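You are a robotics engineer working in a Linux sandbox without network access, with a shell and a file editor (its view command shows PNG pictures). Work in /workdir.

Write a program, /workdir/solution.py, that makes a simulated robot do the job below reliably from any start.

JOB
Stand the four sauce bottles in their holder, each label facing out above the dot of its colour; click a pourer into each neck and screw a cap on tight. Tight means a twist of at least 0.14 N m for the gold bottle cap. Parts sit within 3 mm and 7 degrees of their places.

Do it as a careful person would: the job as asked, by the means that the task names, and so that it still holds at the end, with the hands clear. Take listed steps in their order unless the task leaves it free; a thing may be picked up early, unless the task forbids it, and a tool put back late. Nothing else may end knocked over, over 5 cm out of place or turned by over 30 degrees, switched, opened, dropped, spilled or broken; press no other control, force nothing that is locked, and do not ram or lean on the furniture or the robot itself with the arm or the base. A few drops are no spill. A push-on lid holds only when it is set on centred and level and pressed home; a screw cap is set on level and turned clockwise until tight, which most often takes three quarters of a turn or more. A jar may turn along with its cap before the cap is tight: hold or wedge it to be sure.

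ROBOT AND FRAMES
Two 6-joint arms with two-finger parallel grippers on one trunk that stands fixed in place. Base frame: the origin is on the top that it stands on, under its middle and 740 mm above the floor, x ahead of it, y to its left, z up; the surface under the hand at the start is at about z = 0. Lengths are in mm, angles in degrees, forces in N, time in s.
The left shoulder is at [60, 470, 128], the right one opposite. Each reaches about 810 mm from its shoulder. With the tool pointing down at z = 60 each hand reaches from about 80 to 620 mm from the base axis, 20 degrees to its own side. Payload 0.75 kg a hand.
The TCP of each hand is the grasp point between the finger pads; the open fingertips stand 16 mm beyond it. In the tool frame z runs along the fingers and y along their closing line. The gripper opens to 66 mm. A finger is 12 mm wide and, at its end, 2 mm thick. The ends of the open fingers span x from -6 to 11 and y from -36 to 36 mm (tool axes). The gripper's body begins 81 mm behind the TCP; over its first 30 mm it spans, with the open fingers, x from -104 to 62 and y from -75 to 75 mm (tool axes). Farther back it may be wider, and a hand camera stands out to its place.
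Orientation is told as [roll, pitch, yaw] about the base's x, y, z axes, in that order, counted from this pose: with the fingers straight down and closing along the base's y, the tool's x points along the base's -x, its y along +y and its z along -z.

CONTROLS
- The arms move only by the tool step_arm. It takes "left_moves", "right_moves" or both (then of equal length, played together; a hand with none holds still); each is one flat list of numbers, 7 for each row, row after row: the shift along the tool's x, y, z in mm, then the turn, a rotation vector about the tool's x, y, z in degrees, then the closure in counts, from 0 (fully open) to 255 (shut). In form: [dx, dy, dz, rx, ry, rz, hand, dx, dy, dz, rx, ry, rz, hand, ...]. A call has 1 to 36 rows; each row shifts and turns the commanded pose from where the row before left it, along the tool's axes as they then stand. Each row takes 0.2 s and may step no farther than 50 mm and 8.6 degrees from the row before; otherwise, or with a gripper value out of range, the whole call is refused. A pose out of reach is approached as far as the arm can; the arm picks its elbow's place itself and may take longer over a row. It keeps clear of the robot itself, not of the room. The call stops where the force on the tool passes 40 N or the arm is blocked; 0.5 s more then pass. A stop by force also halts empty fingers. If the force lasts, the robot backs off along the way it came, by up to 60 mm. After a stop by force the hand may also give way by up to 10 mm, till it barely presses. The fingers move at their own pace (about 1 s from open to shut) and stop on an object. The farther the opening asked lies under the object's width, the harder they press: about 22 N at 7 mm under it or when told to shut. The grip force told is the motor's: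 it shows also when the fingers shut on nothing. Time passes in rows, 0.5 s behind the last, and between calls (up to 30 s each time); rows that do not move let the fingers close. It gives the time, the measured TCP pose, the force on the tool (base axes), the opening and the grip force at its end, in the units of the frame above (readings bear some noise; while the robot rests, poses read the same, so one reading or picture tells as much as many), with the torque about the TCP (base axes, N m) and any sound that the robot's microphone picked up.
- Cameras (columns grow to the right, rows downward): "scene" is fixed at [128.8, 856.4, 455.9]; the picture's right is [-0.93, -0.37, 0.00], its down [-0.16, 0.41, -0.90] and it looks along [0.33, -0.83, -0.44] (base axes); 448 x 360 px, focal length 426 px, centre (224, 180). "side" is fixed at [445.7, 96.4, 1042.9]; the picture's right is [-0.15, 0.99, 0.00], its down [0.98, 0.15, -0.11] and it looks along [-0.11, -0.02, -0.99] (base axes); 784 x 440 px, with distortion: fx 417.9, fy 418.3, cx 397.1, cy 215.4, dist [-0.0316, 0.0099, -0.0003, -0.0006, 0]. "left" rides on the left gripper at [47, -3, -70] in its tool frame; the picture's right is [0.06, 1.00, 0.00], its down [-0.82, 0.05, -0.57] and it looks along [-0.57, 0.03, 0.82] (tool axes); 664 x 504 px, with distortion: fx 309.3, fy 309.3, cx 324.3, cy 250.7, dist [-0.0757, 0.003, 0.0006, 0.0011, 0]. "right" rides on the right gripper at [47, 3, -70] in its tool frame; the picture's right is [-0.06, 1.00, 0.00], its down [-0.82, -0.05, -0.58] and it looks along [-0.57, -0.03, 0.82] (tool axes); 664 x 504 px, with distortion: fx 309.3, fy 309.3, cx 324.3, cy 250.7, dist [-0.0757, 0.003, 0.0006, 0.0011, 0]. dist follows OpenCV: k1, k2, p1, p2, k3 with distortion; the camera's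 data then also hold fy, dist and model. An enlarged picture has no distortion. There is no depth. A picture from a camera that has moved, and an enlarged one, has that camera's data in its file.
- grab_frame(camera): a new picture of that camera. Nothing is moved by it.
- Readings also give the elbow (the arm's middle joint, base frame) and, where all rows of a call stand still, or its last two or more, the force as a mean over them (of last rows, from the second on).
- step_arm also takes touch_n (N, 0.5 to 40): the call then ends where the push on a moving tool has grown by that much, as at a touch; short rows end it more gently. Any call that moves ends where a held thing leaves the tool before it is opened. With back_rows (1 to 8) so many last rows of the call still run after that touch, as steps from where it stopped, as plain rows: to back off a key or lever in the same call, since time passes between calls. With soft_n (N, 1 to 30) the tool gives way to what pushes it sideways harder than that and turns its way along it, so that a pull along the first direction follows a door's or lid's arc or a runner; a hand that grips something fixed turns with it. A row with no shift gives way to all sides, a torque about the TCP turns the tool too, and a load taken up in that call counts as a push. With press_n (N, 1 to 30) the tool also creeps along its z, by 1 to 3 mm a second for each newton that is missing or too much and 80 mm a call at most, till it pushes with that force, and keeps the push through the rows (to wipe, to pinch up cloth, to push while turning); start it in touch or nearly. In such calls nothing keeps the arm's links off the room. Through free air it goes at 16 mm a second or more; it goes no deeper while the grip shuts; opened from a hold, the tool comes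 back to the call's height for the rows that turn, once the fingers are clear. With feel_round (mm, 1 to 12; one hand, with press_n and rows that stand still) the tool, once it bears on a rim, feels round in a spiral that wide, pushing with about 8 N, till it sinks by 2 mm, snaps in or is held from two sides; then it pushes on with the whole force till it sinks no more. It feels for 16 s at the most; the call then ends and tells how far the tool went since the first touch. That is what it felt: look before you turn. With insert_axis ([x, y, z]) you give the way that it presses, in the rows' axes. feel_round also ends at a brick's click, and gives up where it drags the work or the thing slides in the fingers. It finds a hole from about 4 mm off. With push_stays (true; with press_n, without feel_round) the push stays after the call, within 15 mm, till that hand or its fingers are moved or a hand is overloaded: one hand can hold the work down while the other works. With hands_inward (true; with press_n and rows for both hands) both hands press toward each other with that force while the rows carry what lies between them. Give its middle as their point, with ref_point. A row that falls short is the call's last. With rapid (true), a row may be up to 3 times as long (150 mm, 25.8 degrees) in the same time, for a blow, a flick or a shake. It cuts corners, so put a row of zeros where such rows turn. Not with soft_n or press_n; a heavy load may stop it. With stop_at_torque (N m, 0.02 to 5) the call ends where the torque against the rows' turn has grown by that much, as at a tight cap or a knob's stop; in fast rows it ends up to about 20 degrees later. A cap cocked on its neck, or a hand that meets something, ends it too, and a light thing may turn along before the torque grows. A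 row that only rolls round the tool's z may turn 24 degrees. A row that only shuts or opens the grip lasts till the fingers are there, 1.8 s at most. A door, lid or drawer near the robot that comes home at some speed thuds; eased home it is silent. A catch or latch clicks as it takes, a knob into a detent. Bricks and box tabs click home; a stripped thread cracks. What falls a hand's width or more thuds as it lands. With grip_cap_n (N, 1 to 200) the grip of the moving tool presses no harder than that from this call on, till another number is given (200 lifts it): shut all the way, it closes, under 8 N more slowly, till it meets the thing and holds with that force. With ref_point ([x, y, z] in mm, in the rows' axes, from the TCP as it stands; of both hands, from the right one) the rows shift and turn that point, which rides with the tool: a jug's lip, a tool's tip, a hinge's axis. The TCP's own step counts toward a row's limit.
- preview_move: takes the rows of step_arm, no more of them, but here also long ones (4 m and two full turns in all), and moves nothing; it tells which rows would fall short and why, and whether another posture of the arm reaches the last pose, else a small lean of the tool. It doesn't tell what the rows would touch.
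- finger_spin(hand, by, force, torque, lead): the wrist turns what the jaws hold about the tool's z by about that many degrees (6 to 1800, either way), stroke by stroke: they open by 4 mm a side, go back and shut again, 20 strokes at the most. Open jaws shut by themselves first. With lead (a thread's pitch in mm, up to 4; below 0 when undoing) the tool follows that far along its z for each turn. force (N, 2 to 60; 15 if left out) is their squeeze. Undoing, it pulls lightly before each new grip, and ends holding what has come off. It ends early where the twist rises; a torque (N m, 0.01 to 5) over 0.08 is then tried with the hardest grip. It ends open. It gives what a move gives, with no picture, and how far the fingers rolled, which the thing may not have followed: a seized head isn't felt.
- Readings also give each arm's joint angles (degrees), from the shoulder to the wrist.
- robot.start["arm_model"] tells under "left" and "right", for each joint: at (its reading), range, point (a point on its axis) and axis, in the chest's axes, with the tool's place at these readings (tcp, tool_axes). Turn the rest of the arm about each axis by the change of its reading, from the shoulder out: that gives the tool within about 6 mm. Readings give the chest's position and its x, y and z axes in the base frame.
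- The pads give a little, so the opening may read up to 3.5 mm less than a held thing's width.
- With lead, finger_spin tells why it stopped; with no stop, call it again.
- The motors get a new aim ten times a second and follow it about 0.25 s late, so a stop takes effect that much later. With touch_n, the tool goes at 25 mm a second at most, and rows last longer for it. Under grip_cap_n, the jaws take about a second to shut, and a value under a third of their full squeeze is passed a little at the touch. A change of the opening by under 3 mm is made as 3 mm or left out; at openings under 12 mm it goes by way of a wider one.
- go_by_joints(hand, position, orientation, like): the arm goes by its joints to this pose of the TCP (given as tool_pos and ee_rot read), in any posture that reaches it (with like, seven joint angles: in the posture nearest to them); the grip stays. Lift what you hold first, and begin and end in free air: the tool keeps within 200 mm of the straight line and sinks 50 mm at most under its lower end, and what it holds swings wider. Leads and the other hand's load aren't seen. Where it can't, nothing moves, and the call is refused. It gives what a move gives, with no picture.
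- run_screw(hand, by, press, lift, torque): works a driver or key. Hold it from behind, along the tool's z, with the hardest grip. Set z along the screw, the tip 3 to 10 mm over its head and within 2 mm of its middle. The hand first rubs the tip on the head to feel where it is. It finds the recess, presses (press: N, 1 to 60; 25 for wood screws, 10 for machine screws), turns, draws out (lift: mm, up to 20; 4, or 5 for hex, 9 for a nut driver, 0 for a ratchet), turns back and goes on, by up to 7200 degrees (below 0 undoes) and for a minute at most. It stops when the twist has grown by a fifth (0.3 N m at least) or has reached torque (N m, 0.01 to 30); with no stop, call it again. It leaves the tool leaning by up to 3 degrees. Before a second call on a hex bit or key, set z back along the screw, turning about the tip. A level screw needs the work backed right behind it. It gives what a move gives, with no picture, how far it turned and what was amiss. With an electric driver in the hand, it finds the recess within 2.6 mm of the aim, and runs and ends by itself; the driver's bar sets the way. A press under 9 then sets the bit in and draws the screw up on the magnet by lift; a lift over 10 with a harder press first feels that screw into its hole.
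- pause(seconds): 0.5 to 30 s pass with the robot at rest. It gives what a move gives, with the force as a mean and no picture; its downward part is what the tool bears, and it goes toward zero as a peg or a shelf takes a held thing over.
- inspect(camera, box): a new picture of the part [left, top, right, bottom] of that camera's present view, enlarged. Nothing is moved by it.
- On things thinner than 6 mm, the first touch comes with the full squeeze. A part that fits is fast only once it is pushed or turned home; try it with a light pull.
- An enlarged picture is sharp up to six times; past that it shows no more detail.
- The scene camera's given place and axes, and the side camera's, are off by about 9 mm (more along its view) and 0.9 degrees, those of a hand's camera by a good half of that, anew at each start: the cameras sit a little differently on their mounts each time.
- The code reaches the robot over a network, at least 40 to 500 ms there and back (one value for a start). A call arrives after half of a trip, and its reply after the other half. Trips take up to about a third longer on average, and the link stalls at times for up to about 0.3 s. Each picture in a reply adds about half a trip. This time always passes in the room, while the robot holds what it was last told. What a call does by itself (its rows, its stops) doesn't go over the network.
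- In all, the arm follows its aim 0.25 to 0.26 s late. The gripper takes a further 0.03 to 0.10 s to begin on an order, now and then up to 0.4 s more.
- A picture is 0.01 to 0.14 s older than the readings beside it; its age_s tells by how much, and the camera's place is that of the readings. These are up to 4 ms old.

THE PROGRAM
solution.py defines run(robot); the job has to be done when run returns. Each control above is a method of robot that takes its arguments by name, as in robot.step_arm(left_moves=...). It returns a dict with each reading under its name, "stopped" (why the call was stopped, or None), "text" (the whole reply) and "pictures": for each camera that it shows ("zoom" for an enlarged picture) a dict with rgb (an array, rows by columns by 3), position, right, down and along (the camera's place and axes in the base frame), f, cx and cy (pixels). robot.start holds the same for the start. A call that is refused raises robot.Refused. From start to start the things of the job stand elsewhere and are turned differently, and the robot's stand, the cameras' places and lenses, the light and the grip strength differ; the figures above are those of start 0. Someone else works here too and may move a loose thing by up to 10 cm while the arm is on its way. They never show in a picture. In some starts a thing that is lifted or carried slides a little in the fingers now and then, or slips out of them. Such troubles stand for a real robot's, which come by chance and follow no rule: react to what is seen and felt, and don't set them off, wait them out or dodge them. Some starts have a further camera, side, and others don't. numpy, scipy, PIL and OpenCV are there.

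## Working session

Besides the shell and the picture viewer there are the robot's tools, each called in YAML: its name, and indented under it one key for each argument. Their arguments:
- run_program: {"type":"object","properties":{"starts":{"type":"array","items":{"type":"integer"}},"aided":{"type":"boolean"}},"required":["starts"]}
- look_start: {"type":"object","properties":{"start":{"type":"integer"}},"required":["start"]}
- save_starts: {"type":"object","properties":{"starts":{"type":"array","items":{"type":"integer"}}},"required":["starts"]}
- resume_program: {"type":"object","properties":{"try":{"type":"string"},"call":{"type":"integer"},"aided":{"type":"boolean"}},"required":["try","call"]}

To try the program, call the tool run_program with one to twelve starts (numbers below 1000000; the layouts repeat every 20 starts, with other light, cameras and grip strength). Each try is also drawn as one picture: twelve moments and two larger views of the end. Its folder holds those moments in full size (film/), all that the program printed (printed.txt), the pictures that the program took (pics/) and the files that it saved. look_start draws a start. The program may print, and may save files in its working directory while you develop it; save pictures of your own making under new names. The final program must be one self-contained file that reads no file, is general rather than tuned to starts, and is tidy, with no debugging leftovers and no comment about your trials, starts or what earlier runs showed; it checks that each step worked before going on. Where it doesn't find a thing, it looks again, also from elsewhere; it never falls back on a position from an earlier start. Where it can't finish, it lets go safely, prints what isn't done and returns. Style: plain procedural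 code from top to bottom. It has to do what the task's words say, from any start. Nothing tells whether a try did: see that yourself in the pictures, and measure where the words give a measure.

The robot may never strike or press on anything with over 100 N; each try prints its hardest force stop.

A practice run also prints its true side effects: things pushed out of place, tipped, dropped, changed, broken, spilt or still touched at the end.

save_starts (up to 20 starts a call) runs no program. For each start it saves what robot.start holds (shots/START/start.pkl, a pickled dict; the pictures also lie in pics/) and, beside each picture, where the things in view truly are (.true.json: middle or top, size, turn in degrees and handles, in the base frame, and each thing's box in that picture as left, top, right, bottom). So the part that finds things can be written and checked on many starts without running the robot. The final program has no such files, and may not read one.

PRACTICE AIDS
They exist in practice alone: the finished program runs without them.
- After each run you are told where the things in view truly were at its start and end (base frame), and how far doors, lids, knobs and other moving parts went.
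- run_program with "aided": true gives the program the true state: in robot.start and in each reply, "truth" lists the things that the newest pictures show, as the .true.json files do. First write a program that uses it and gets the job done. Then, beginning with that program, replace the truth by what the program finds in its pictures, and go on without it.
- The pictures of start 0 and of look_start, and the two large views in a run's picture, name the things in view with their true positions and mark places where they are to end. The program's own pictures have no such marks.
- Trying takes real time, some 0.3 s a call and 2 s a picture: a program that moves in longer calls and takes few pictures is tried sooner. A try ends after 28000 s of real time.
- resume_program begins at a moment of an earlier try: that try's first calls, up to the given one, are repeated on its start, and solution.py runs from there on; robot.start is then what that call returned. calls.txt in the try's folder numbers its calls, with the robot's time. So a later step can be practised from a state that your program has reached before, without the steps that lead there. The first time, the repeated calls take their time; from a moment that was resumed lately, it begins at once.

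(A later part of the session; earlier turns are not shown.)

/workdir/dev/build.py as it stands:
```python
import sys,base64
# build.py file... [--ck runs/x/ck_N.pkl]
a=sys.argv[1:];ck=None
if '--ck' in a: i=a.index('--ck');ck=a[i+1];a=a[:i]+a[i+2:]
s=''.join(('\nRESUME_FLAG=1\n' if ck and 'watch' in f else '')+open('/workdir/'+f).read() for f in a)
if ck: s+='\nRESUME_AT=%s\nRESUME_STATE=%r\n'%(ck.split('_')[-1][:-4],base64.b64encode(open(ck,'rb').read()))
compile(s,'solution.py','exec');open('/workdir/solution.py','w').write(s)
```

```bash
cd /workdir && wc -l src/*.py && cat mk.sh && grep -E "Not|\{|\(.*\[" /tmp/m0.txt | head; wc -l /tmp/m0.txt; ps aux | grep mock | head -3
```

```text
  143 src/a_base.py
  295 src/b_pic.py
  372 src/c_move.py
  159 src/d1_fit.py
  255 src/d2_see.py
  234 src/e_plan.py
  637 src/f_job.py
 2095 total
#!/bin/bash
# mk.sh [plain|--ck file]
cd /workdir
if [ "$1" = plain ]; then python3 dev/build.py src/*.py; else python3 dev/build.py src/*.py dev/spy.py dev/watch.py "$@"; fi
126 /tmp/m0.txt
agent    13544  0.0  0.0   4320  2644 ?        S    22:51   0:00 grep mock
```

```bash
cd /workdir && cat src/a_base.py src/b_pic.py
```

```text
"""Stand four sauce bottles in their holder, click a pourer into each neck and screw a cap on.

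Lengths are in mm and angles in radians. A pose is a position and a rotation matrix.
"""
from contextlib import suppress
from itertools import permutations, product
from types import SimpleNamespace as Record

import cv2
import numpy as np
from scipy.optimize import least_squares
from scipy.spatial.transform import Rotation

DEG = np.pi / 180
UP = np.array([0., 0., 1.])


class Trouble(Exception):
    """A step did not work out."""


class Lost(Trouble):
    """A thing is no longer where it was last seen."""


# ---------------------------------------------------------------- geometry

def about_z(angle):
    c, s = np.cos(angle), np.sin(angle)
    return np.array([[c, -s, 0], [s, c, 0], [0, 0, 1]])


def about_y(angle):
    c, s = np.cos(angle), np.sin(angle)
    return np.array([[c, 0, s], [0, 1, 0], [-s, 0, c]])


def turn(vector):
    return cv2.Rodrigues(np.array(vector, float))[0]


def turn_vector(R):
    return Rotation.from_matrix(R).as_rotvec()


def unit(vector):
    return vector / np.maximum(np.linalg.norm(vector, axis=-1, keepdims=True), 1e-9)


def swing(start, end):
    """The smallest rotation that takes one direction into another."""
    axis = np.cross(start, end)
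    return turn(unit(axis) * np.arctan2(np.linalg.norm(axis), start @ end))


def wrap(angle, period=2 * np.pi):
    return (angle + period / 2) % period - period / 2


def heading(angle):
    return np.array([np.cos(angle), np.sin(angle), 0.])


def bearing(vector):
    return np.arctan2(vector[1], vector[0])


def apart(a, b):
    """Distance seen from above."""
    return np.hypot(a[0] - b[0], a[1] - b[1])


def downward(yaw, lean=0.):
    """Tool axes: fingers down, camera side toward yaw, leaning about the closing line."""
    return about_z(yaw) @ about_y(lean) @ np.diag([1., -1., -1.])


# ---------------------------------------------------------------- arm model

UPPER_ARM = np.array([59.55, 0., 300.])
FOREARM = 300.
WRIST_TO_TCP = 199.8
STRAIGHT = np.arctan2(UPPER_ARM[0], UPPER_ARM[2])
JOINT_LOW = np.array([-74.5, -95, 31, -120, 20, -168]) * DEG
JOINT_HIGH = np.array([74.5, 66, 165, 120, 122, 168]) * DEG
WAIST_OUTWARD = 64 * DEG
READ_AXES = np.diag([-1., 1., -1.])


def forward(arm, q):
    """Tool pose for waist, shoulder, elbow, forearm roll, wrist pitch and wrist roll."""
    upper = about_z(q[0]) @ about_y(q[1])
    fore = upper @ about_y(q[2])
    R = fore @ about_z(q[3]) @ about_y(q[4]) @ about_z(q[5])
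    return arm.shoulder + upper @ UPPER_ARM + fore[:, 2] * FOREARM + R[:, 2] * WRIST_TO_TCP, R


def inverse(arm, p, R):
    """Joint angles for a tool pose; the elbow is straight where the pose is too far."""
    wrist = p - R[:, 2] * WRIST_TO_TCP - arm.shoulder
    upper = np.linalg.norm(UPPER_ARM)
    bend = np.arccos(np.clip((wrist @ wrist - upper ** 2 - FOREARM ** 2) / (2 * upper * FOREARM), -1, 1))
    lift = (np.arctan2(np.hypot(wrist[0], wrist[1]), wrist[2]) - STRAIGHT
            - np.arctan2(FOREARM * np.sin(bend), upper + FOREARM * np.cos(bend)))
    rest = (about_z(bearing(wrist)) @ about_y(lift + bend + STRAIGHT)).T @ R
    return np.array([bearing(wrist), lift, bend + STRAIGHT, np.arctan2(rest[1, 2], rest[0, 2]),
                     np.arccos(np.clip(rest[2, 2], -1, 1)), np.arctan2(rest[2, 1], -rest[2, 0])])


def tool_pose(arm, q=None):
    """The true pose of the tool, now or at the readings q."""
    p, R = forward(arm, (arm.q if q is None else q) + arm.joint_errors)
    return p + arm.foot_error, R


def joints_for(arm, p, R):
    """The readings at which the tool truly has this pose, or None if it is out of reach."""
    q = inverse(arm, p - arm.foot_error, R) - arm.joint_errors
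    return q if (q > JOINT_LOW).all() and (q < JOINT_HIGH).all() and q[0] * arm.side < WAIST_OUTWARD else None


def read_pose(reply, name):
    R = Rotation.from_euler('xyz', reply[name + '_ee_rot'], degrees=True).as_matrix() @ READ_AXES
    return np.array(reply[name + '_tool_pos'], float), R


def make_arm(robot, name, side):
    arm = Record(robot=robot, name=name, shoulder=np.array([60., 470. * side, 128.]), side=side,
                 joint_errors=np.zeros(6), foot_error=np.zeros(3), command=None, extra_lag=np.zeros((2, 6)),
                 opening=66., load=None, widths=(0, 0), table=None, failed=[])
    take_readings(arm, robot.start)
    p, R = read_pose(robot.start, name)
    picture = robot.start['pictures'][name]
    arm.given_mount = R.T @ (picture['position'] - p), R.T @ camera_axes(picture)
    arm.mount = arm.given_mount
    return arm


def take_readings(arm, reply):
    arm.q = inverse(arm, *read_pose(reply, arm.name))
    arm.width = reply[arm.name + '_grip_width']
    return reply


# ---------------------------------------------------------------- pictures

def camera_axes(picture):
    u, _, vt = np.linalg.svd(np.column_stack([picture['right'], picture['down'], picture['along']]))
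    return u @ vt


def make_view(arm, picture):
    """A hand camera's picture, with colours relative to the table's."""
    view = Record(arm=arm, q=arm.q.copy(), f=np.array([picture['f'], picture.get('fy', picture['f'])]),
                  centre=np.array([picture['cx'], picture['cy']]) - .5,
                  dist=np.array(picture.get('dist', np.zeros(5)), float))
    rgb = cv2.GaussianBlur(picture['rgb'].astype('f4'), (0, 0), .7) + 8
    red, blue = tints(rgb)
    if arm.table is None:
        green = (red < -.06) & (blue < -.05) & (blue > -.45) & (rgb[..., 1] > 45)
        arm.table = np.array([np.median(red[green]), 0, np.median(blue[green])], 'f4')
    table = np.hypot(red - arm.table[0], blue - arm.table[2]) < .08
    level = np.median(rgb[..., 1][table]) if table.mean() > .02 else np.median(rgb[..., 1])
    view.rgb = rgb / (level * np.exp(arm.table))
    place_view(view)
    return view


def place_view(view):
    p, R = tool_pose(view.arm, view.q)
    view.p, view.R = p + R @ view.arm.mount[0], R @ view.arm.mount[1]


def tints(rgb):
    return np.log(rgb[..., 0] / rgb[..., 1]), np.log(rgb[..., 2] / rgb[..., 1])


def to_pixels(view, local):
    """Pixels of points that are given in the camera's axes."""
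    depth = np.maximum(local[..., 2], 1e-3)
    x, y = local[..., 0] / depth, local[..., 1] / depth
    r2 = np.minimum(x * x + y * y, 4)
    k1, k2, p1, p2, k3 = view.dist
    radial = 1 + r2 * (k1 + r2 * (k2 + r2 * k3))
    bent = [x * radial + 2 * p1 * x * y + p2 * (r2 + 2 * x * x), y * radial + p1 * (r2 + 2 * y * y) + 2 * p2 * x * y]
    return np.stack(bent, -1) * view.f + view.centre


def project(view, points):
    return to_pixels(view, (points - view.p) @ view.R)


def sample(image, pixels):
    """The image at a two-dimensional array of pixels; NaN outside."""
    return cv2.remap(image, np.clip(pixels, -9, 9999).astype('f4'), None, cv2.INTER_LINEAR,
                     borderMode=cv2.BORDER_CONSTANT, borderValue=(np.nan,) * 3)


def is_table(rgb):
    return (np.hypot(*tints(rgb)) < .13) & (rgb[..., 1] > .4) & (rgb[..., 1] < 1.5)


def is_wood(rgb):
    red, blue = tints(rgb)
    return (red > .22) & (red < .95) & (blue > -.7) & (blue < 0) & (rgb[..., 1] > .2)


def is_white(rgb):
    red, blue = tints(rgb)
    return (red > .05) & (red < .5) & (blue > .03) & (blue < .5) & (rgb[..., 1] > 1.1)


def is_gold(rgb):
    red, blue = tints(rgb)
    return (red > .05) & (blue < -.3)


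def is_anything(rgb):
    return rgb[..., 1] > 0


def is_dark(rgb):
    return rgb[..., 1] < .8


def redder(inner, outer):
    return inner[..., 0] - inner[..., 1] - outer[..., 0] + outer[..., 1]


def brighter(inner, outer):
    return inner[..., 1] - outer[..., 1]


def darker(inner, outer):
    return outer[..., 1] - inner[..., 1]


# ---------------------------------------------------------------- fitting outlines

def line(start, end, count, look):
    """Outline points along a line; seen from the camera, the inside lies on its left."""
    start, end = np.array(start, float), np.array(end, float)
    points = start + np.outer(.06 + .88 * (np.arange(count) + .5) / count, end - start)
    return points, np.tile(unit(end - start), (count, 1)), look


def edge_frames(view, points, tangents):
    pixels = project(view, points)
    along = unit(project(view, points + tangents) - pixels)
    return pixels, along, np.column_stack([-along[:, 1], along[:, 0]])


def find_edges(view, points, tangents, look, width):
    """Seek an edge within width pixels of each point; gives its pixel (NaN if none) and normal.

    look holds a measure of the contrast across the edge and a test for either side.
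    """
    contrast, inside, outside = look
    pixels, along, normal = edge_frames(view, points, tangents)
    steps = np.arange(-width - 2, width + 2.1, .5)
    across = pixels[:, None] + normal[:, None] * steps[:, None]
    profile = sum(sample(view.rgb, across + along[:, None] * k) for k in (-1, 0, 1)) / 3
    fall = contrast(profile[:, 2:-4], profile[:, 4:-2])
    before, here, after = fall[:, :-2], fall[:, 1:-1], fall[:, 2:]
    good = (here >= before) & (here >= after) & (here > .04) & inside(profile[:, :-8]) & outside(profile[:, 8:])
    pick = np.arange(len(points)), np.where(good, here, 0).argmax(1)
    shift = steps[4:-4][pick[1]] + .25 * (before - after)[pick] / ((before - 2 * here + after)[pick] - 1e-9)
    return pixels + normal * np.where(good[pick], shift, np.nan)[:, None], normal


def fit_outline(view, outline, p, R, spread, widths):
    """Move a model from the pose p, R until its outline lies on the view's edges.

    spread tells how far it may shift and turn along its own axes. Gives None if too little is seen.
    """
    x, prior = np.zeros(6), np.diag(1 / np.maximum(spread, 1e-5) ** 2)
    for width in widths:
        at, axes = p + R @ x[:3], R @ turn(x[3:])
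        parts = [part for part in outline(axes.T @ (view.p - at)) if len(part[0])]
        found = [find_edges(view, at + a @ axes.T, t @ axes.T, look, width) for a, t, look in parts]
        points, pixels, normal = (np.vstack(items) for items in (list(zip(*parts))[0], *zip(*found)))
        seen = np.isfinite(pixels[:, 0])
        if seen.sum() < 8:
            return None
        points, pixels, normal = points[seen], pixels[seen], normal[seen]

        def misses(x):
            return ((project(view, p + (x[:3] + points @ turn(x[3:]).T) @ R.T) - pixels) * normal).sum(1)

        for _ in range(4):
            miss = misses(x)
            slope = np.array([misses(x + step) - miss for step in np.eye(6) * 1e-4]).T * 1e4
            weighted = slope.T * 4 / (1 + (6 * miss / width) ** 2)
            x = x - np.linalg.solve(weighted @ slope + prior, weighted @ miss + prior @ x)
    close = abs(misses(x)) < .35 * widths[-1]
    return Record(p=p + R @ x[:3], R=R @ turn(x[3:]), view=view, count=close.sum(), share=close.sum() / len(seen),
                  points=points[close], pixels=pixels[close], normal=normal[close])


HOLDER_HALF = np.array([155., 37.])
HOLDER_TOP = 32.
POCKETS = (-111., -37., 37., 111.)
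POCKET_HALF = 22.3
POCKET_FLOOR = 10.


def sides(half_x, half_y, x=0.):
    """The sides of a rectangle, counterclockwise: start, end and outward direction."""
    corners = np.array([[x - half_x, -half_y, 0], [x + half_x, -half_y, 0], [x + half_x, half_y, 0], [x - half_x, half_y, 0]])
    return [(a, b, np.cross(unit(b - a), UP)) for a, b in zip(corners, np.roll(corners, -1, 0))]


def holder_outline(eye):
    rim, crease, parts = (redder, is_wood, is_table), (brighter, is_wood, is_wood), []
    for a, b, out in sides(*HOLDER_HALF):
        count, facing = int(np.linalg.norm(b - a) / 5), (eye - a) @ out / eye[2]
        parts.append(line(a + UP * HOLDER_TOP * (facing < 0), b + UP * HOLDER_TOP * (facing < 0), count, rim))
        if facing > .15:
            parts.append(line(a + UP * HOLDER_TOP, b + UP * HOLDER_TOP, count, crease))
    for x in POCKETS:
        for a, b, out in sides(POCKET_HALF, POCKET_HALF, x):
            facing = (a - eye) @ out / eye[2]
            if .18 < facing < 1.5:
                parts.append(line(b + UP * 30, a + UP * 30, 8, crease))
                points, tangents, _ = line(a + UP * POCKET_FLOOR, b + UP * POCKET_FLOOR, 8, crease)
                mouth = points + (eye - points) * 22 / eye[2]
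                open_to_view = abs((mouth - (a + b) / 2) @ tangents[0]) < POCKET_HALF - 3
                parts.append((points[open_to_view], tangents[open_to_view], crease))
    return parts


def finger_outline(eye):
    """The edges of the open fingertips in the tool's axes."""
    look, parts = (darker, is_dark, is_anything), []
    for s in (-1, 1):
        near, far, outer = np.array([8., 33.2 * s, 16]), np.array([-1.7, 33.2 * s, 16]), np.array([8., 35.1 * s, 16])
        rise_far, rise_outer = np.array([-.29, .06 * s, -1]), np.array([.27, .2 * s, -1])
        for a, b in ((outer + 16 * rise_outer, outer + 3 * rise_outer), (near + [-1.5, 0, 0], far + [1.5, 0, 0]),
                     (far + 4 * rise_far, far + 30 * rise_far)):
            parts.append(line(*(a, b)[::s], 9, look))
    return parts


# ---------------------------------------------------------------- maps of the table

CELL = 3.
GRID = np.concatenate(np.meshgrid(np.arange(-30, 790, CELL), np.arange(-640, 640, CELL), [0.], indexing='ij'), -1)


def from_above(view, height, grid=GRID):
    """The view laid onto the level plane at this height, one pixel to a cell of the grid."""
    return sample(view.rgb, project(view, grid + UP * height))


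def stencil(size, cell, yaw=0.):
    """The coordinates of the cells round a middle one, along turned axes."""
    x, y = (np.indices((2 * size + 1,) * 2) - size) * cell
    return x * np.cos(yaw) + y * np.sin(yaw), y * np.cos(yaw) - x * np.sin(yaw)


def stands_out(plan, inner, outer):
    """For each cell, the plan's mean under one stencil less its mean under the rest of another."""
    kernel = inner / inner.sum() - (outer & ~inner) / max((outer & ~inner).sum(), 1)
    return cv2.filter2D(plan.astype('f4'), -1, kernel.astype('f4'), borderType=cv2.BORDER_CONSTANT)


def votes(views, height, test, grid=GRID):
    """For each cell at this height, the share of the views in which it passes a colour test."""
    plans = np.array([from_above(view, height, grid) for view in views])
    return test(plans).sum(0) / np.maximum(np.isfinite(plans[..., 1]).sum(0), 1)


def spot_holder(views, doubt=1., least=90):
    """Seek a wooden bar with table all round; gives its fit in each view that shows at least so many edge points.

    doubt scales how far the views may err in height and tilt.
    """
    grid, best = GRID[::2, ::2], (.8 if len(views) == 1 else .5, None, None)
    wood = votes(views, HOLDER_TOP - 8, is_wood, grid) - votes(views, HOLDER_TOP - 8, is_table, grid)
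    for yaw in np.arange(0, 180, 5) * DEG:
        x, y = stencil(32, 2 * CELL, yaw)
        score = stands_out(wood, *((abs(x) < HOLDER_HALF[0] + rim) & (abs(y) < HOLDER_HALF[1] + rim) for rim in (0, 24)))
        if score.max() > best[0]:
            best = score.max(), grid.reshape(-1, 3)[score.argmax()], yaw
    if best[1] is None:
        return []
    spread = [30, 30, 20 * doubt, .1 * doubt, .1 * doubt, .1]
    fits = [fit_outline(view, holder_outline, best[1], about_z(best[2]), spread, (12, 8, 6, 4, 3, 2, 2)) for view in views]
    return [fit for fit in fits if fit and fit.count > least and fit.share > least / 260]


# ---------------------------------------------------------------- calibration

def spot_fingers(arm, views):
    """The fingertips' edges in a blend of views, where they alone never show the table's green."""
    blend, green = Record(**vars(views[0])), np.exp(arm.table) * [-.5, 1, -.5]
    shade = np.percentile([np.clip(view.rgb @ green / green.sum(), 0, 1.2) for view in views], 70, axis=0)
    blend.rgb = np.dstack([shade] * 3).astype('f4')
    blend.p, blend.R = arm.given_mount
    points, tangents = (np.vstack(items) for items in list(zip(*finger_outline(None)))[:2])
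    inward = unit(np.cross(unit(blend.p - points), tangents))
    shifts = np.array(list(product(np.arange(-21, 22, 1.5), np.arange(-15, 16, 1.5), np.arange(-18, 19, 3.))))
    inside, outside = (sample(blend.rgb, project(blend, shifts[:, None] + points + inward * s)) for s in (1.2, -1.2))
    shift = shifts[np.nansum((outside - inside)[..., 1], 1).argmax()]
    fit = fit_outline(blend, finger_outline, shift, np.eye(3), [5, 5, 8, .01, .01, .01], (8, 6, 4, 3, 2))
    return fit if fit and fit.share > .7 else None


def adjust_arms(arms, fits, fingers):
    """Find the joint and camera errors that bring all fits of the holder into one pose.

    Gives the holder's place and yaw.
    """
    yaw = bearing(max(fits, key=lambda fit: fit.count).R[:, 0])
    place = np.median([fit.p for fit in fits], 0)
    flips = [about_z(np.pi * (fit.R[:, 0] @ heading(yaw) < 0)) for fit in fits]
    spread = np.r_[np.array([1.5, .6, .6, 4, 3, 4, .5, .5, .5]) * DEG, 7, 7, 7, 4, 4, 3]

    def misses(x):
        for arm, own in zip(arms, x[3:].reshape(2, -1) * spread):
            arm.joint_errors, arm.foot_error = own[:6], own[12:]
            arm.mount = arm.given_mount[0] + own[9:12], turn(own[6:9]) @ arm.given_mount[1]
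        at, axes, result = np.r_[place[:2] + x[:2] * 50, 0], about_z(yaw + x[2] * .1), []
        for fit, flip in zip(fits, flips):
            place_view(fit.view)
            result.append(((project(fit.view, at + fit.points[::3] @ (axes @ flip).T) - fit.pixels[::3]) * fit.normal[::3]).sum(1))
        for arm, fit in zip(arms, fingers):
            if fit:
                fit.view.p, fit.view.R = arm.mount
                result.append(((project(fit.view, fit.points) - fit.pixels) * fit.normal).sum(1))
        return result

    x = np.zeros(3 + 2 * len(spread))
    for loss in ('soft_l1', 'cauchy'):
        x = least_squares(lambda x: np.concatenate(misses(x) + [x * .7]), x, loss=loss, f_scale=1.5, max_nfev=25).x
    misses(x)
    return np.r_[place[:2] + x[:2] * 50, 0], yaw + x[2] * .1
```

```bash
cd /workdir && cat src/c_move.py src/d1_fit.py
```

```text
# ---------------------------------------------------------------- room

# Each kind is a stack of upright boxes: half length, half width, corner radius, top.
SHAPES = {'holder': [(155, 37, 0, 32)], 'filled holder': [(155, 37, 0, 32)],
          'bottle': [(21.5, 21.5, 3, 86), (16, 16, 16, 104)],
          'cap': [(16.5, 16.5, 16.5, 32)], 'pourer': [(13, 13, 13, 12), (7, 7, 7, 23)],
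          'fallen bottle': [(52, 21.5, 3, 43)], 'fallen cap': [(16.5, 16.5, 3, 33)], 'fallen pourer': [(13, 13, 8, 26)],
          'post': [(50, 50, 50, 900)], 'shoulder': [(75, 75, 75, 200)], 'wall': [(200, 1000, 0, 900)]}
LEAFLET_HALF, LEAFLET_TOP, LEAFLET_LEAN = 210., 265., 160.
HAND_BOXES = [((-22, 25), (-75, 75), (-104, -76)), ((25, 64), (-12, 12), (-94, -66)),
              ((-122, -20), (-25, 25), (-142, -94)), ((-40, 35), (-28, 28), (-235, -104))]
HAND_BODY = np.array([point for box in HAND_BOXES for point in
                      product(*(np.linspace(low, high, 2 + int((high - low) / 26)) for low, high in box))])
HAND_FLANKS = HAND_BODY[abs(HAND_BODY[:, 1]) > 30]
TRAVEL_HEIGHT = 165.


def make_thing(kind, p, yaw=0.):
    return Record(kind=kind, p=np.array(p, float), yaw=yaw, round=kind in ('cap', 'pourer'), faces=np.zeros(4), tint=None)


def hand_points(opening):
    rise, across, out, side = np.array(list(product((0, 10, 22, 36, 50, 65, 82), (-1, 0, 1), (0, 1), (-1, 1)))).T
    width = opening / 2 + np.where(out, 2 + np.minimum(.39 * rise, 26), .06 * rise)
    return np.vstack([HAND_BODY, np.column_stack([3 + across * np.minimum(5 + .28 * rise, 26), side * width, 16 - rise])])


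def gap_to(thing, points):
    """How far each point is from a thing."""
    x, y, z = ((points - thing.p) @ about_z(thing.yaw)).T
    if thing.kind == 'leaflet':
        face = (z * LEAFLET_LEAN - x * LEAFLET_TOP) / np.hypot(LEAFLET_LEAN, LEAFLET_TOP)
        return np.max([abs(y) - LEAFLET_HALF, face, z - LEAFLET_TOP], 0) - 2
    gaps = []
    for half_x, half_y, radius, top in SHAPES[thing.kind]:
        dx, dy = abs(x) - half_x + radius, abs(y) - half_y + radius
        side = np.hypot(np.maximum(dx, 0), np.maximum(dy, 0)) + np.minimum(np.maximum(dx, dy), 0) - radius
        gaps.append(np.hypot(np.maximum(side, 0), np.maximum(z - top, 0)) + np.minimum(np.maximum(side, z - top), 0))
    return np.min(gaps, 0)


def room_for(points, things):
    return min(gap_to(thing, points).min() for thing in things)


def load_points(arm):
    """Points round the foot of what the hand holds, in the tool's axes."""
    if arm.load is None:
        return np.zeros((0, 3))
    half_x, half_y = SHAPES[arm.load.kind][0][:2]
    return arm.grip.p + np.array(list(product((-half_x, 0, half_x), (-half_y, 0, half_y), (0,)))) @ arm.grip.R.T


def room_along(job, arm, path, opening, spare=()):
    """The least gap between the hand with its load and anything not spared, over a list of readings."""
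    shape = np.vstack([hand_points(opening), load_points(arm)])
    points = np.vstack([p + shape @ R.T for p, R in (tool_pose(arm, q) for q in path)])
    others = [thing for thing in job.things if not any(thing is other for other in (arm.load, *spare))]
    return room_for(points, others)


# ---------------------------------------------------------------- moving

# How far each joint's command stays ahead of its reading after a move down or up its range,
# and how that grows with each metre that the wrist is out from the shoulder.
LAG = np.array([[-.12, -.3, -.75, -.2, -.17, -.2], [.12, .55, .05, .2, .17, .2]]) * DEG
LAG_BY_REACH = np.array([[0, -4.4, 0, 0, 0, 0], [0, -1.7, 0, 0, 0, 0]]) * DEG
LAG_RANGE = np.array([.1, .9, .5, .1, .2, .1]) * DEG
FAST, SLOW = 40., 10.


def closure(opening):
    return float(np.clip(255 * (1 - opening / 66), 0, 255))


def step(arm, rows, **options):
    moves = [float(value) for row in rows for value in (*row, closure(arm.opening))]
    reply = take_readings(arm, arm.robot.step_arm(**{arm.name + '_moves': moves}, **options))
    if reply['stopped'] or 'press_n' in options or any('out of reach' in key for key in reply):
        arm.command = None
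    return reply


def set_opening(arm, opening):
    arm.opening = opening
    return step(arm, np.zeros((2, 6)))


def subdivide(path, limit):
    """The same way through joint space in steps of limited size."""
    result = [path[0]]
    for a, b in zip(path, path[1:]):
        result += list(np.linspace(a, b, 2 + int(abs(b - a).max() / limit))[1:])
    return np.array(result)


def rows_through(arm, commands, speed):
    """Rows that lead through these joint commands, starting and ending gently."""
    commands = subdivide(commands, 2 * DEG)

    def rows_between(angles):
        poses = [forward(arm, q) for q in angles]
        return np.array([[*R.T @ (p2 - p), *turn_vector(R.T @ R2) / DEG] for (p, R), (p2, R2) in zip(poses, poses[1:])])

    fine = rows_between(commands)
    cost = np.maximum(np.linalg.norm(fine[:, :3], axis=1) / speed, np.linalg.norm(fine[:, 3:], axis=1) / min(8, speed / 2))
    cost = np.r_[0, np.cumsum(cost + 1e-6)]
    shares = np.r_[.5, np.ones(int(np.ceil(max(cost[-1] - 1, 0)))), .5]
    marks = np.r_[0, np.cumsum(shares)] * cost[-1] / shares.sum()
    return rows_between(np.column_stack([np.interp(marks, cost, joint) for joint in commands.T]))


def lags(arm, q):
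    reach = UPPER_ARM[0] * np.cos(q[1]) + UPPER_ARM[2] * np.sin(q[1]) + FOREARM * np.sin(q[1] + q[2])
    return LAG + LAG_BY_REACH * reach / 1000 + arm.extra_lag


def play(arm, commands, speed):
    """Send a list of joint commands that begins with the present one."""
    rows = np.vstack([rows_through(arm, commands, speed), np.zeros((1 + (speed < FAST), 6))])
    arm.command = None if arm.command is None else commands[-1]
    for first in range(0, len(rows), 36):
        reply = step(arm, rows[first:first + 36])
        if reply['stopped']:
            raise Trouble(f'the {arm.name} arm was stopped: {reply["stopped"]}')


def present_command(arm):
    return arm.q + lags(arm, arm.q).mean(0) if arm.command is None else arm.command


def follow(arm, path, speed=FAST, free=True):
    """Lead the arm through a list of readings, each joint's command running ahead by its lag.

    A move in free air also tells how large the lags really are.
    """
    commands, last, run = [present_command(arm)], arm.q, np.zeros(6)
    for q in path:
        move = np.where(abs(q - last) > .02 * DEG, q - last, 0)
        commands.append(q + np.where(move == 0, commands[-1] - last, np.choose(move > 0, lags(arm, q))))
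        commands[-1][2] = max(commands[-1][2], STRAIGHT + 16.5 * DEG)
        last, run = q, np.where(run * move < 0, 0, run) + move
    play(arm, commands, speed)
    if free and speed < FAST and arm.command is not None and last[2] > 42 * DEG:
        driven = np.array([run < -DEG, run > DEG])
        arm.extra_lag = np.clip(arm.extra_lag + .5 * driven * (last - arm.q), -LAG_RANGE, LAG_RANGE)


def find_command(arm):
    """After a stop or a press the arm's aim is unknown; a move by joints in free air sets it anew."""
    if arm.command is None:
        command = np.clip(present_command(arm), JOINT_LOW - DEG, JOINT_HIGH + DEG)
        p, R = forward(arm, command)
        angles = Rotation.from_matrix(R @ READ_AXES).as_euler('xyz', degrees=True)
        like = np.insert(command * [-arm.side, 1, 1, -arm.side, 1, -arm.side] / DEG, 2, 0)
        with suppress(arm.robot.Refused):
            take_readings(arm, arm.robot.go_by_joints(hand=arm.name, position=p.tolist(), orientation=angles.tolist(),
                                                      like=like.tolist()))
            arm.command = command


def joints_leaning(arm, p, R, most):
    """Readings for a pose, leaning the fingers outward by up to most where it is too far."""
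    axis = np.cross(unit((p - arm.shoulder) * [1, 1, 0]), UP)
    for lean in np.arange(0, most + 1e-6, DEG):
        q = joints_for(arm, p, turn(axis * lean) @ R)
        if q is not None:
            return q
    return None


def straight(arm, start, end, R, most=0.):
    """Readings along a straight line, or None if part of it is out of reach."""
    path = [joints_leaning(arm, p, R, most) for p in np.linspace(start, end, 2 + int(np.linalg.norm(end - start) / 15))]
    return None if any(q is None for q in path) else path


def rise(arm):
    """Go straight up till the fingers and their load clear everything on the table."""
    p, R = tool_pose(arm)
    lowest = (p + np.vstack([hand_points(66), load_points(arm)]) @ R.T)[:, 2].min()
    if lowest < TRAVEL_HEIGHT - 15:
        axis, path = np.cross(unit((p - arm.shoulder) * [1, 1, 0]), UP), []
        for height in np.linspace(0, TRAVEL_HEIGHT - lowest, 2 + int((TRAVEL_HEIGHT - lowest) / 15))[1:]:
            for lean in np.arange(30) * DEG:
                q = inverse(arm, p + UP * height - arm.foot_error, turn(axis * lean) @ R) - arm.joint_errors
                if q[2] > min(JOINT_LOW[2], arm.q[2]):
                    break
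            path.append(q)
        follow(arm, path, FAST / 2)
    find_command(arm)


def travel(job, arm, path):
    """Go high up to the start of a list of readings, past the leaflet if need be, and then along it."""
    if path is None:
        raise Trouble(f'a place is out of the {arm.name} arm\'s reach')
    rise(arm)

    def drawn_in(q):
        return np.r_[q[0], -8 * DEG, 82 * DEG, 0, 100 * DEG, q[5]]

    here, there = arm.q, path[0]
    ways = [[there], [drawn_in((here + there) / 2), there], [drawn_in(here), drawn_in(there), there]]
    rooms = [min(room_along(job, arm, subdivide([here] + way, 4 * DEG), 66), 20) for way in ways]
    way = ways[int(np.argmax(np.array(rooms) - [0, 2, 4]))]
    follow(arm, list(subdivide([here] + way, 10 * DEG)[1:]) + list(path[1:]))


def park(job, arm):
    goal = joints_for(arm, arm.shoulder + [270, 10 * arm.side, 172], downward(np.pi))
    if abs(goal - arm.q)[:3].max() > 8 * DEG:
        travel(job, arm, [goal])


def move_to(arm, p, R, speed=SLOW, free=True):
    path = straight(arm, tool_pose(arm)[0], p, R, 28 * DEG)
    if path is None:
        raise Trouble(f'a place is out of the {arm.name} arm\'s reach')
    follow(arm, path[1:], speed, free)


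def trim(arm, point, target, sideways, upward):
    """Bring a point that rides with the tool to a target, within these tolerances.

    The shoulder sticks too much for small turns, so the lighter joints make them.
    """
    def place(q):
        p, R = tool_pose(arm, q)
        return p + R @ point

    for _ in range(5):
        miss = target - place(arm.q)
        if np.hypot(*miss[:2]) < sideways and abs(miss[2]) < upward or np.linalg.norm(miss) > 14:
            break
        slopes = np.array([place(arm.q + change) - place(arm.q) for change in np.eye(6) * 1e-3]).T * 1e3
        used = [0 if abs(miss @ unit(slopes[:, 0])) > 2.5 else 3, 4] + [2] * int(abs(miss[2]) > upward)
        turns, command = np.zeros(6), present_command(arm)
        turns[used] = np.linalg.solve(slopes[:len(used), used], miss[:len(used)])
        way = np.sign(turns) * (abs(turns) * np.linalg.norm(slopes, axis=0) > .6 * sideways)
        lead = way * (arm.q + np.choose(way > 0, lags(arm, arm.q)) - command)
        play(arm, [command, command + way * (abs(turns) + np.clip(lead, 0, DEG))], SLOW)
    return target - place(arm.q)


# ---------------------------------------------------------------- looking

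ALL_ROUND = np.arange(0, 360, 15) * DEG
ROUND_FROM_FRONT = ALL_ROUND[np.argsort(abs(ALL_ROUND - np.pi))]
CLEAR_RAY = np.array([-np.sin(11 * DEG), 0, np.cos(11 * DEG)])


def snap(arm):
    return make_view(arm, arm.robot.grab_frame(camera=arm.name)['pictures'][arm.name])


def hide_fingers(view, opening=66.):
    """A copy of the view with the fingers blanked out."""
    p, R = tool_pose(view.arm, view.q)
    fingers, rgb = hand_points(opening)[len(HAND_BODY):], view.rgb.copy()
    fingers = fingers[(p + fingers @ R.T - view.p) @ view.R[:, 2] > 8]
    for side in (-1, 1):
        pixels = project(view, p + fingers[fingers[:, 1] * side > 0] @ R.T)
        corners = np.vstack([pixels + rim for rim in product((-5, 5), repeat=2)]).astype('i4')
        cv2.fillConvexPoly(rgb, cv2.convexHull(corners), (np.nan,) * 3)
    return Record(**{**vars(view), 'rgb': rgb})


def snap_enlarged(arm, target, radius):
    """An enlarged picture of what lies within radius of a point."""
    given = arm.robot.start['pictures'][arm.name]
    whole = Record(arm=arm, q=arm.q, f=given['f'], centre=np.array([given['cx'], given['cy']]), dist=np.zeros(5))
    place_view(whole)
    size = np.array(given['rgb'].shape[1::-1])
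    half = size / size[1] * np.clip(1.2 * radius * whole.f / ((target - whole.p) @ whole.R[:, 2]), 42, size[1] / 2)
    middle = np.clip(project(whole, target), half, size - half)
    reply = arm.robot.inspect(camera=arm.name, box=[int(edge) for edge in np.r_[middle - half, middle + half]])
    return hide_fingers(make_view(arm, reply['pictures']['zoom']))


def make_way(job, arm):
    """Park the other arm; its aim may shift while it waits."""
    other = job.arms[arm is job.arms[0]]
    park(job, other)
    other.command = None


def in_sight(job, eye, points, spare):
    """Whether nothing on the table stands between an eye and these points."""
    rays = (points + (eye - points) * np.linspace(0, 1, 50)[:, None, None] ** 2).reshape(-1, 3)
    return room_for(rays, [thing for thing in job.things if thing is not spare]) > 1


def look_sideways(job, target, radius, worth):
    """Take an enlarged picture of a place from the side, from wherever worth(eye) is greatest."""
    options = []
    for arm, yaw, distance in product(job.arms, ALL_ROUND, (150, 220, 320, 440)):
        eye = np.r_[(target + heading(yaw) * distance)[:2], TRAVEL_HEIGHT + 100]
        q = joints_for(arm, eye - downward(yaw) @ arm.mount[0], downward(yaw))
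        if q is not None and apart(eye, arm.shoulder) > 170:
            options.append((worth(eye), abs(q - arm.q)[[0, 1, 5]] @ [.06, .03, .02], arm, q))
    for value, _, arm, q in sorted(options, key=lambda option: option[1] - option[0]):
        if value > 0 and room_along(job, arm, [q], 66) > 25:
            make_way(job, arm)
            arm.opening = 66.
            travel(job, arm, [q])
            return snap_enlarged(arm, target, radius)
    return None


def viewpoint(job, arm, target, eye, yaws):
    """Readings that put the camera at eye with the target clear of the fingers, for the first yaw that works."""
    for yaw in yaws:
        R = swing(downward(yaw) @ CLEAR_RAY, unit(target - eye)) @ downward(yaw)
        q = joints_for(arm, eye - R @ arm.mount[0], R)
        if q is not None and q[4] > 35 * DEG and room_along(job, arm, [q], 66) > 25:
            return q
    return None


def look_down(job, arm, target, distance, yaws, aside=0., slant=0., radius=None):
    """Take a picture of a place from above, or from nearer the shoulder where that is out of reach.

    With a radius, the picture is enlarged.
    """
    toward = unit((arm.shoulder - target) * [1, 1, 0])
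    inward = heading(-arm.side * JOINT_HIGH[0] + arm.side * np.pi / 2)
    for slope, shift in sorted(product(np.arange(slant, 1.7, .1), np.arange(0, 1, .2)), key=sum):
        eye = target + distance * unit(UP + toward * slope + np.cross(UP, toward) * aside + inward * shift)
        eye = target + (eye - target) * max(1, (TRAVEL_HEIGHT + 90 - target[2]) / (eye - target)[2])
        q = viewpoint(job, arm, target, eye, yaws)
        if q is not None:
            make_way(job, arm)
            arm.opening = 66.
            travel(job, arm, [q])
            return snap_enlarged(arm, target, radius) if radius else snap(arm)
    return None


def scan(job, aside=0.):
    """Pictures of the whole table, taken with both hands."""
    places = ((130, 330), (130, 80), (340, 80), (560, 80), (560, 380), (340, 380))
    views = [look_down(job, arm, np.array([x, y * arm.side, 0.]), 400, [np.pi + aside], aside, .35 * (x > 500))
             for arm in job.arms for x, y in places]
    return [view for view in views if view]


def survey(job):
    """Look the table over and calibrate both arms on the holder; gives the pictures."""
    for arm in job.arms:
        find_command(arm)
    views = scan(job)
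    fits = [fit for view in views for fit in spot_holder([view])]
    if not fits:
        raise Trouble('the holder was not found')
    rough = max(fits, key=lambda fit: fit.count)
    place, across = np.median([fit.p for fit in fits], 0) * [1, 1, 0], bearing(rough.R[:, 1])
    for arm in job.arms[::-1]:
        own = across + np.pi * (heading(across) @ (place - arm.shoulder) > 0)
        for distance, aside, slant, twist in ((270, -.45, 0, 0), (260, 0, .6, 0), (270, .45, 0, 0), (270, 0, 0, np.pi)):
            view = look_down(job, arm, place, distance, own + twist + np.array([0, .4, -.4, .8, -.8]), aside, slant)
            if view:
                views.append(view)
                fits += spot_holder([view])
    fingers = [spot_fingers(arm, [view for view in views if view.arm is arm]) for arm in job.arms]
    place, yaw = adjust_arms(job.arms, fits, fingers)
    for view in views:
        place_view(view)
    job.holder = make_thing('holder', place, yaw)
    job.things.append(job.holder)
    return views


# ---------------------------------------------------------------- close looks

def contour(half, power, count):
    """Points round a circle (power 2) or a rounded square, with their outward directions."""
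    angles = (np.arange(count) + .5) * 2 * np.pi / count
    rays = np.column_stack([np.cos(angles), np.sin(angles), 0 * angles])
    points = rays * half / (abs(rays) ** power).sum(1, keepdims=True) ** (1 / power)
    return points, unit(np.sign(rays) * abs(rays) ** (power - 1))


def circle(radius, height, count, look, eye=UP, least=-2., most=2.):
    """A level circle, or the part of it whose outward direction faces an eye by between least and most."""
    points, out = contour(radius, 2, count)
    facing = out @ unit(eye * [1, 1, 0])
    keep = (facing > least) & (facing < most)
    return points[keep] + UP * height, np.cross(UP, out[keep]), look


def paler(inner, outer):
    return inner[..., 2] - outer[..., 2]


def deeper(inner, outer):
    return outer[..., 2] - inner[..., 2]


def yellower(inner, outer):
    return tints(outer)[1] - tints(inner)[1]


def shinier(inner, outer):
    return np.maximum(inner[..., 0] - outer[..., 0], yellower(inner, outer) / 2)


def dimmer(inner, outer):
    return np.log(outer[..., 1] / inner[..., 1])


def unlike(inner, outer):
    ratio = np.log(inner / outer)
    return np.linalg.norm(ratio - .9 * ratio.mean(-1, keepdims=True), axis=-1) * 1.5


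PALE, DEEP, YELLOW, SHINY, DIM, UNLIKE = ((contrast, is_anything, is_anything) for contrast
                                          in (paler, deeper, yellower, shinier, dimmer, unlike))


def neck_outline(eye):
    return [circle(12.85, 104, 40, PALE), circle(9.45, 103, 30, DEEP), circle(16.15, 89.8, 40, PALE, eye, .1)]


def pourer_outline(eye):
    return [circle(13, 10.6, 36, PALE), circle(3.3, 23, 20, DEEP)]


def cap_outline(eye):
    return [circle(15.7, 32, 48, SHINY), circle(16.2, 0, 40, YELLOW, eye, 20 / (1 + np.hypot(*eye[:2])))]


def held_neck_outline(eye):
    return neck_outline(eye) + [circle(16.15, 85.9, 40, PALE, eye, .4)]


def held_pourer_outline(eye):
    return [circle(13, 8.8, 56, UNLIKE, eye, .15), circle(3.38, 23, 28, DIM)]


def held_cap_outline(eye):
    return [circle(15.7, 31.7, 48, YELLOW, eye, most=-.2), circle(15.8, 31.7, 32, SHINY, eye, 0),
            circle(16.3, 0, 48, YELLOW, eye, .3)]


OUTLINES = {'bottle': neck_outline, 'pourer': pourer_outline, 'cap': cap_outline}
HELD_OUTLINES = {'bottle': held_neck_outline, 'pourer': held_pourer_outline, 'cap': held_cap_outline}
# How well an outline has to match to prove a part, and to follow one that is known to be there.
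CLEAR_MATCH = {'bottle': .38, 'pourer': .7, 'cap': .55}
LEAST_MATCH = {'bottle': .24, 'pourer': .4, 'cap': .42}


def shows(view, points):
    return np.isfinite(sample(view.rgb, project(view, np.atleast_2d(points))[None])).all()


def shrunk(view, p):
    """The view scaled down, if need be, to three pixels for a mm at p."""
    factor = 3 * np.linalg.norm(p - view.p) / view.f[0]
    if factor > .8:
        return view
    rgb = cv2.resize(view.rgb, None, fx=factor, fy=factor, interpolation=cv2.INTER_AREA)
    return Record(**{**vars(view), 'rgb': rgb, 'f': view.f * factor, 'centre': (view.centre + .5) * factor - .5})


def match(view, outline, places, R):
    """How well an outline lies on the view's edges at each of these places, from 0 to 1."""
    middle, scores = places.mean(0), []
    for points, tangents, (contrast, inside, outside) in outline(R.T @ (view.p - middle)):
        if len(points):
            normal = edge_frames(view, middle + points @ R.T, tangents @ R.T)[2]
            pixels = project(view, places[:, None] + points @ R.T)
            inner, outer = sample(view.rgb, pixels - 1.5 * normal), sample(view.rgb, pixels + 1.5 * normal)
            scores.append(np.clip(contrast(inner, outer) / .25, -.5, 1) * inside(inner) * outside(outer))
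    return np.nan_to_num(np.hstack(scores)).mean(1)


def seek_outline(view, outline, p, R, reach, spread):
    """Seek an outline within reach of a pose, along the pose's axes, and fit it there."""
    step = max(1., np.linalg.norm(view.p - p) / 260)
    places = p + np.array(list(product(*(np.arange(-(size // step), size // step + 1) * step for size in reach)))) @ R.T
    fit = fit_outline(view, outline, places[match(view, outline, places, R).argmax()], R, spread, (3, 2, 2))
    if fit:
        fit.score = match(view, outline, fit.p[None], fit.R)[0]
    return fit


def seek_part(view, kind, p, reach, rise=0.):
    """The fit of an upright part within reach of a place and within rise of its height, or None."""
    view = shrunk(view, p + UP * SHAPES[kind][-1][3])
    fit = seek_outline(view, OUTLINES[kind], p, np.eye(3), (reach, reach, rise * (rise > 3)), [3, 3, rise, 0, 0, 0])
    return fit if fit and fit.score > LEAST_MATCH[kind] else None


def seek_held(view, kind, pivot, R, foot, reach):
    """The fit of a held part that may have slid by up to reach or, if a bottle, swung about the closing line; or None.

    R has its z along the part and its y along the closing line; foot is told in these axes from the pivot.
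    """
    def outline(eye):
        return [(foot + points, tangents, look) for points, tangents, look in HELD_OUTLINES[kind](eye - foot)]

    top = pivot + R @ (foot + UP * SHAPES[kind][-1][3])
    if unit(view.p - top) @ R[:, 2] < .25 or not shows(view, top):
        return None
    view = shrunk(view, top)
    best = seek_outline(view, outline, pivot, R, (4, 1, reach), [3, .7, 3, 0, .003, 0])
    least = max(best.score + .15 if best else 0, .68)
    for tilt in np.r_[-9:0, 1:10] * 4 * DEG if kind == 'bottle' and least < .78 else ():
        fit = seek_outline(view, outline, pivot, R @ about_y(tilt), (5, 0, reach), [3, .7, 3, 0, .03, 0])
        if fit and fit.score > least:
            best, least = fit, fit.score
    return best if best and best.score > .4 else None


def bottle_yaw(views, p):
    """The yaw of a bottle but for quarter turns: the direction that most edges round its neck take."""
    x, y = stencil(64, .5)
    yaws, counts = np.arange(180) * .5 * DEG, np.zeros(180)
    for view in views:
        plan = np.log(sample(view.rgb, project(view, p + np.dstack([x, y, 72 + 0 * x]))))
        slope_x, slope_y = np.nan_to_num(np.gradient(cv2.GaussianBlur(plan, (0, 0), 1.2), axis=(0, 1)))
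        eye, keep, angle = view.p - p, np.hypot(x, y) < 30, np.arctan2(slope_y, slope_x)
        for height, radius in ((88, 16.5), (96, 15), (104, 14)):
            scale = (eye[2] - 72) / (eye[2] - height)
            keep &= np.hypot(x - eye[0] * (1 - scale), y - eye[1] * (1 - scale)) > radius * scale
        level = abs(np.cos(angle - np.arctan2(y - eye[1], x - eye[0])[..., None])) > .12
        weight = np.minimum(np.hypot(slope_x, slope_y), .08) ** 2 * keep[..., None] * level
        counts += np.bincount(np.round(angle / yaws[1]).astype(int).ravel() % 180, weight.ravel(), 180)
    return yaws[(np.exp(20 * np.cos(4 * (yaws[:, None] - yaws))) @ counts).argmax()]
```

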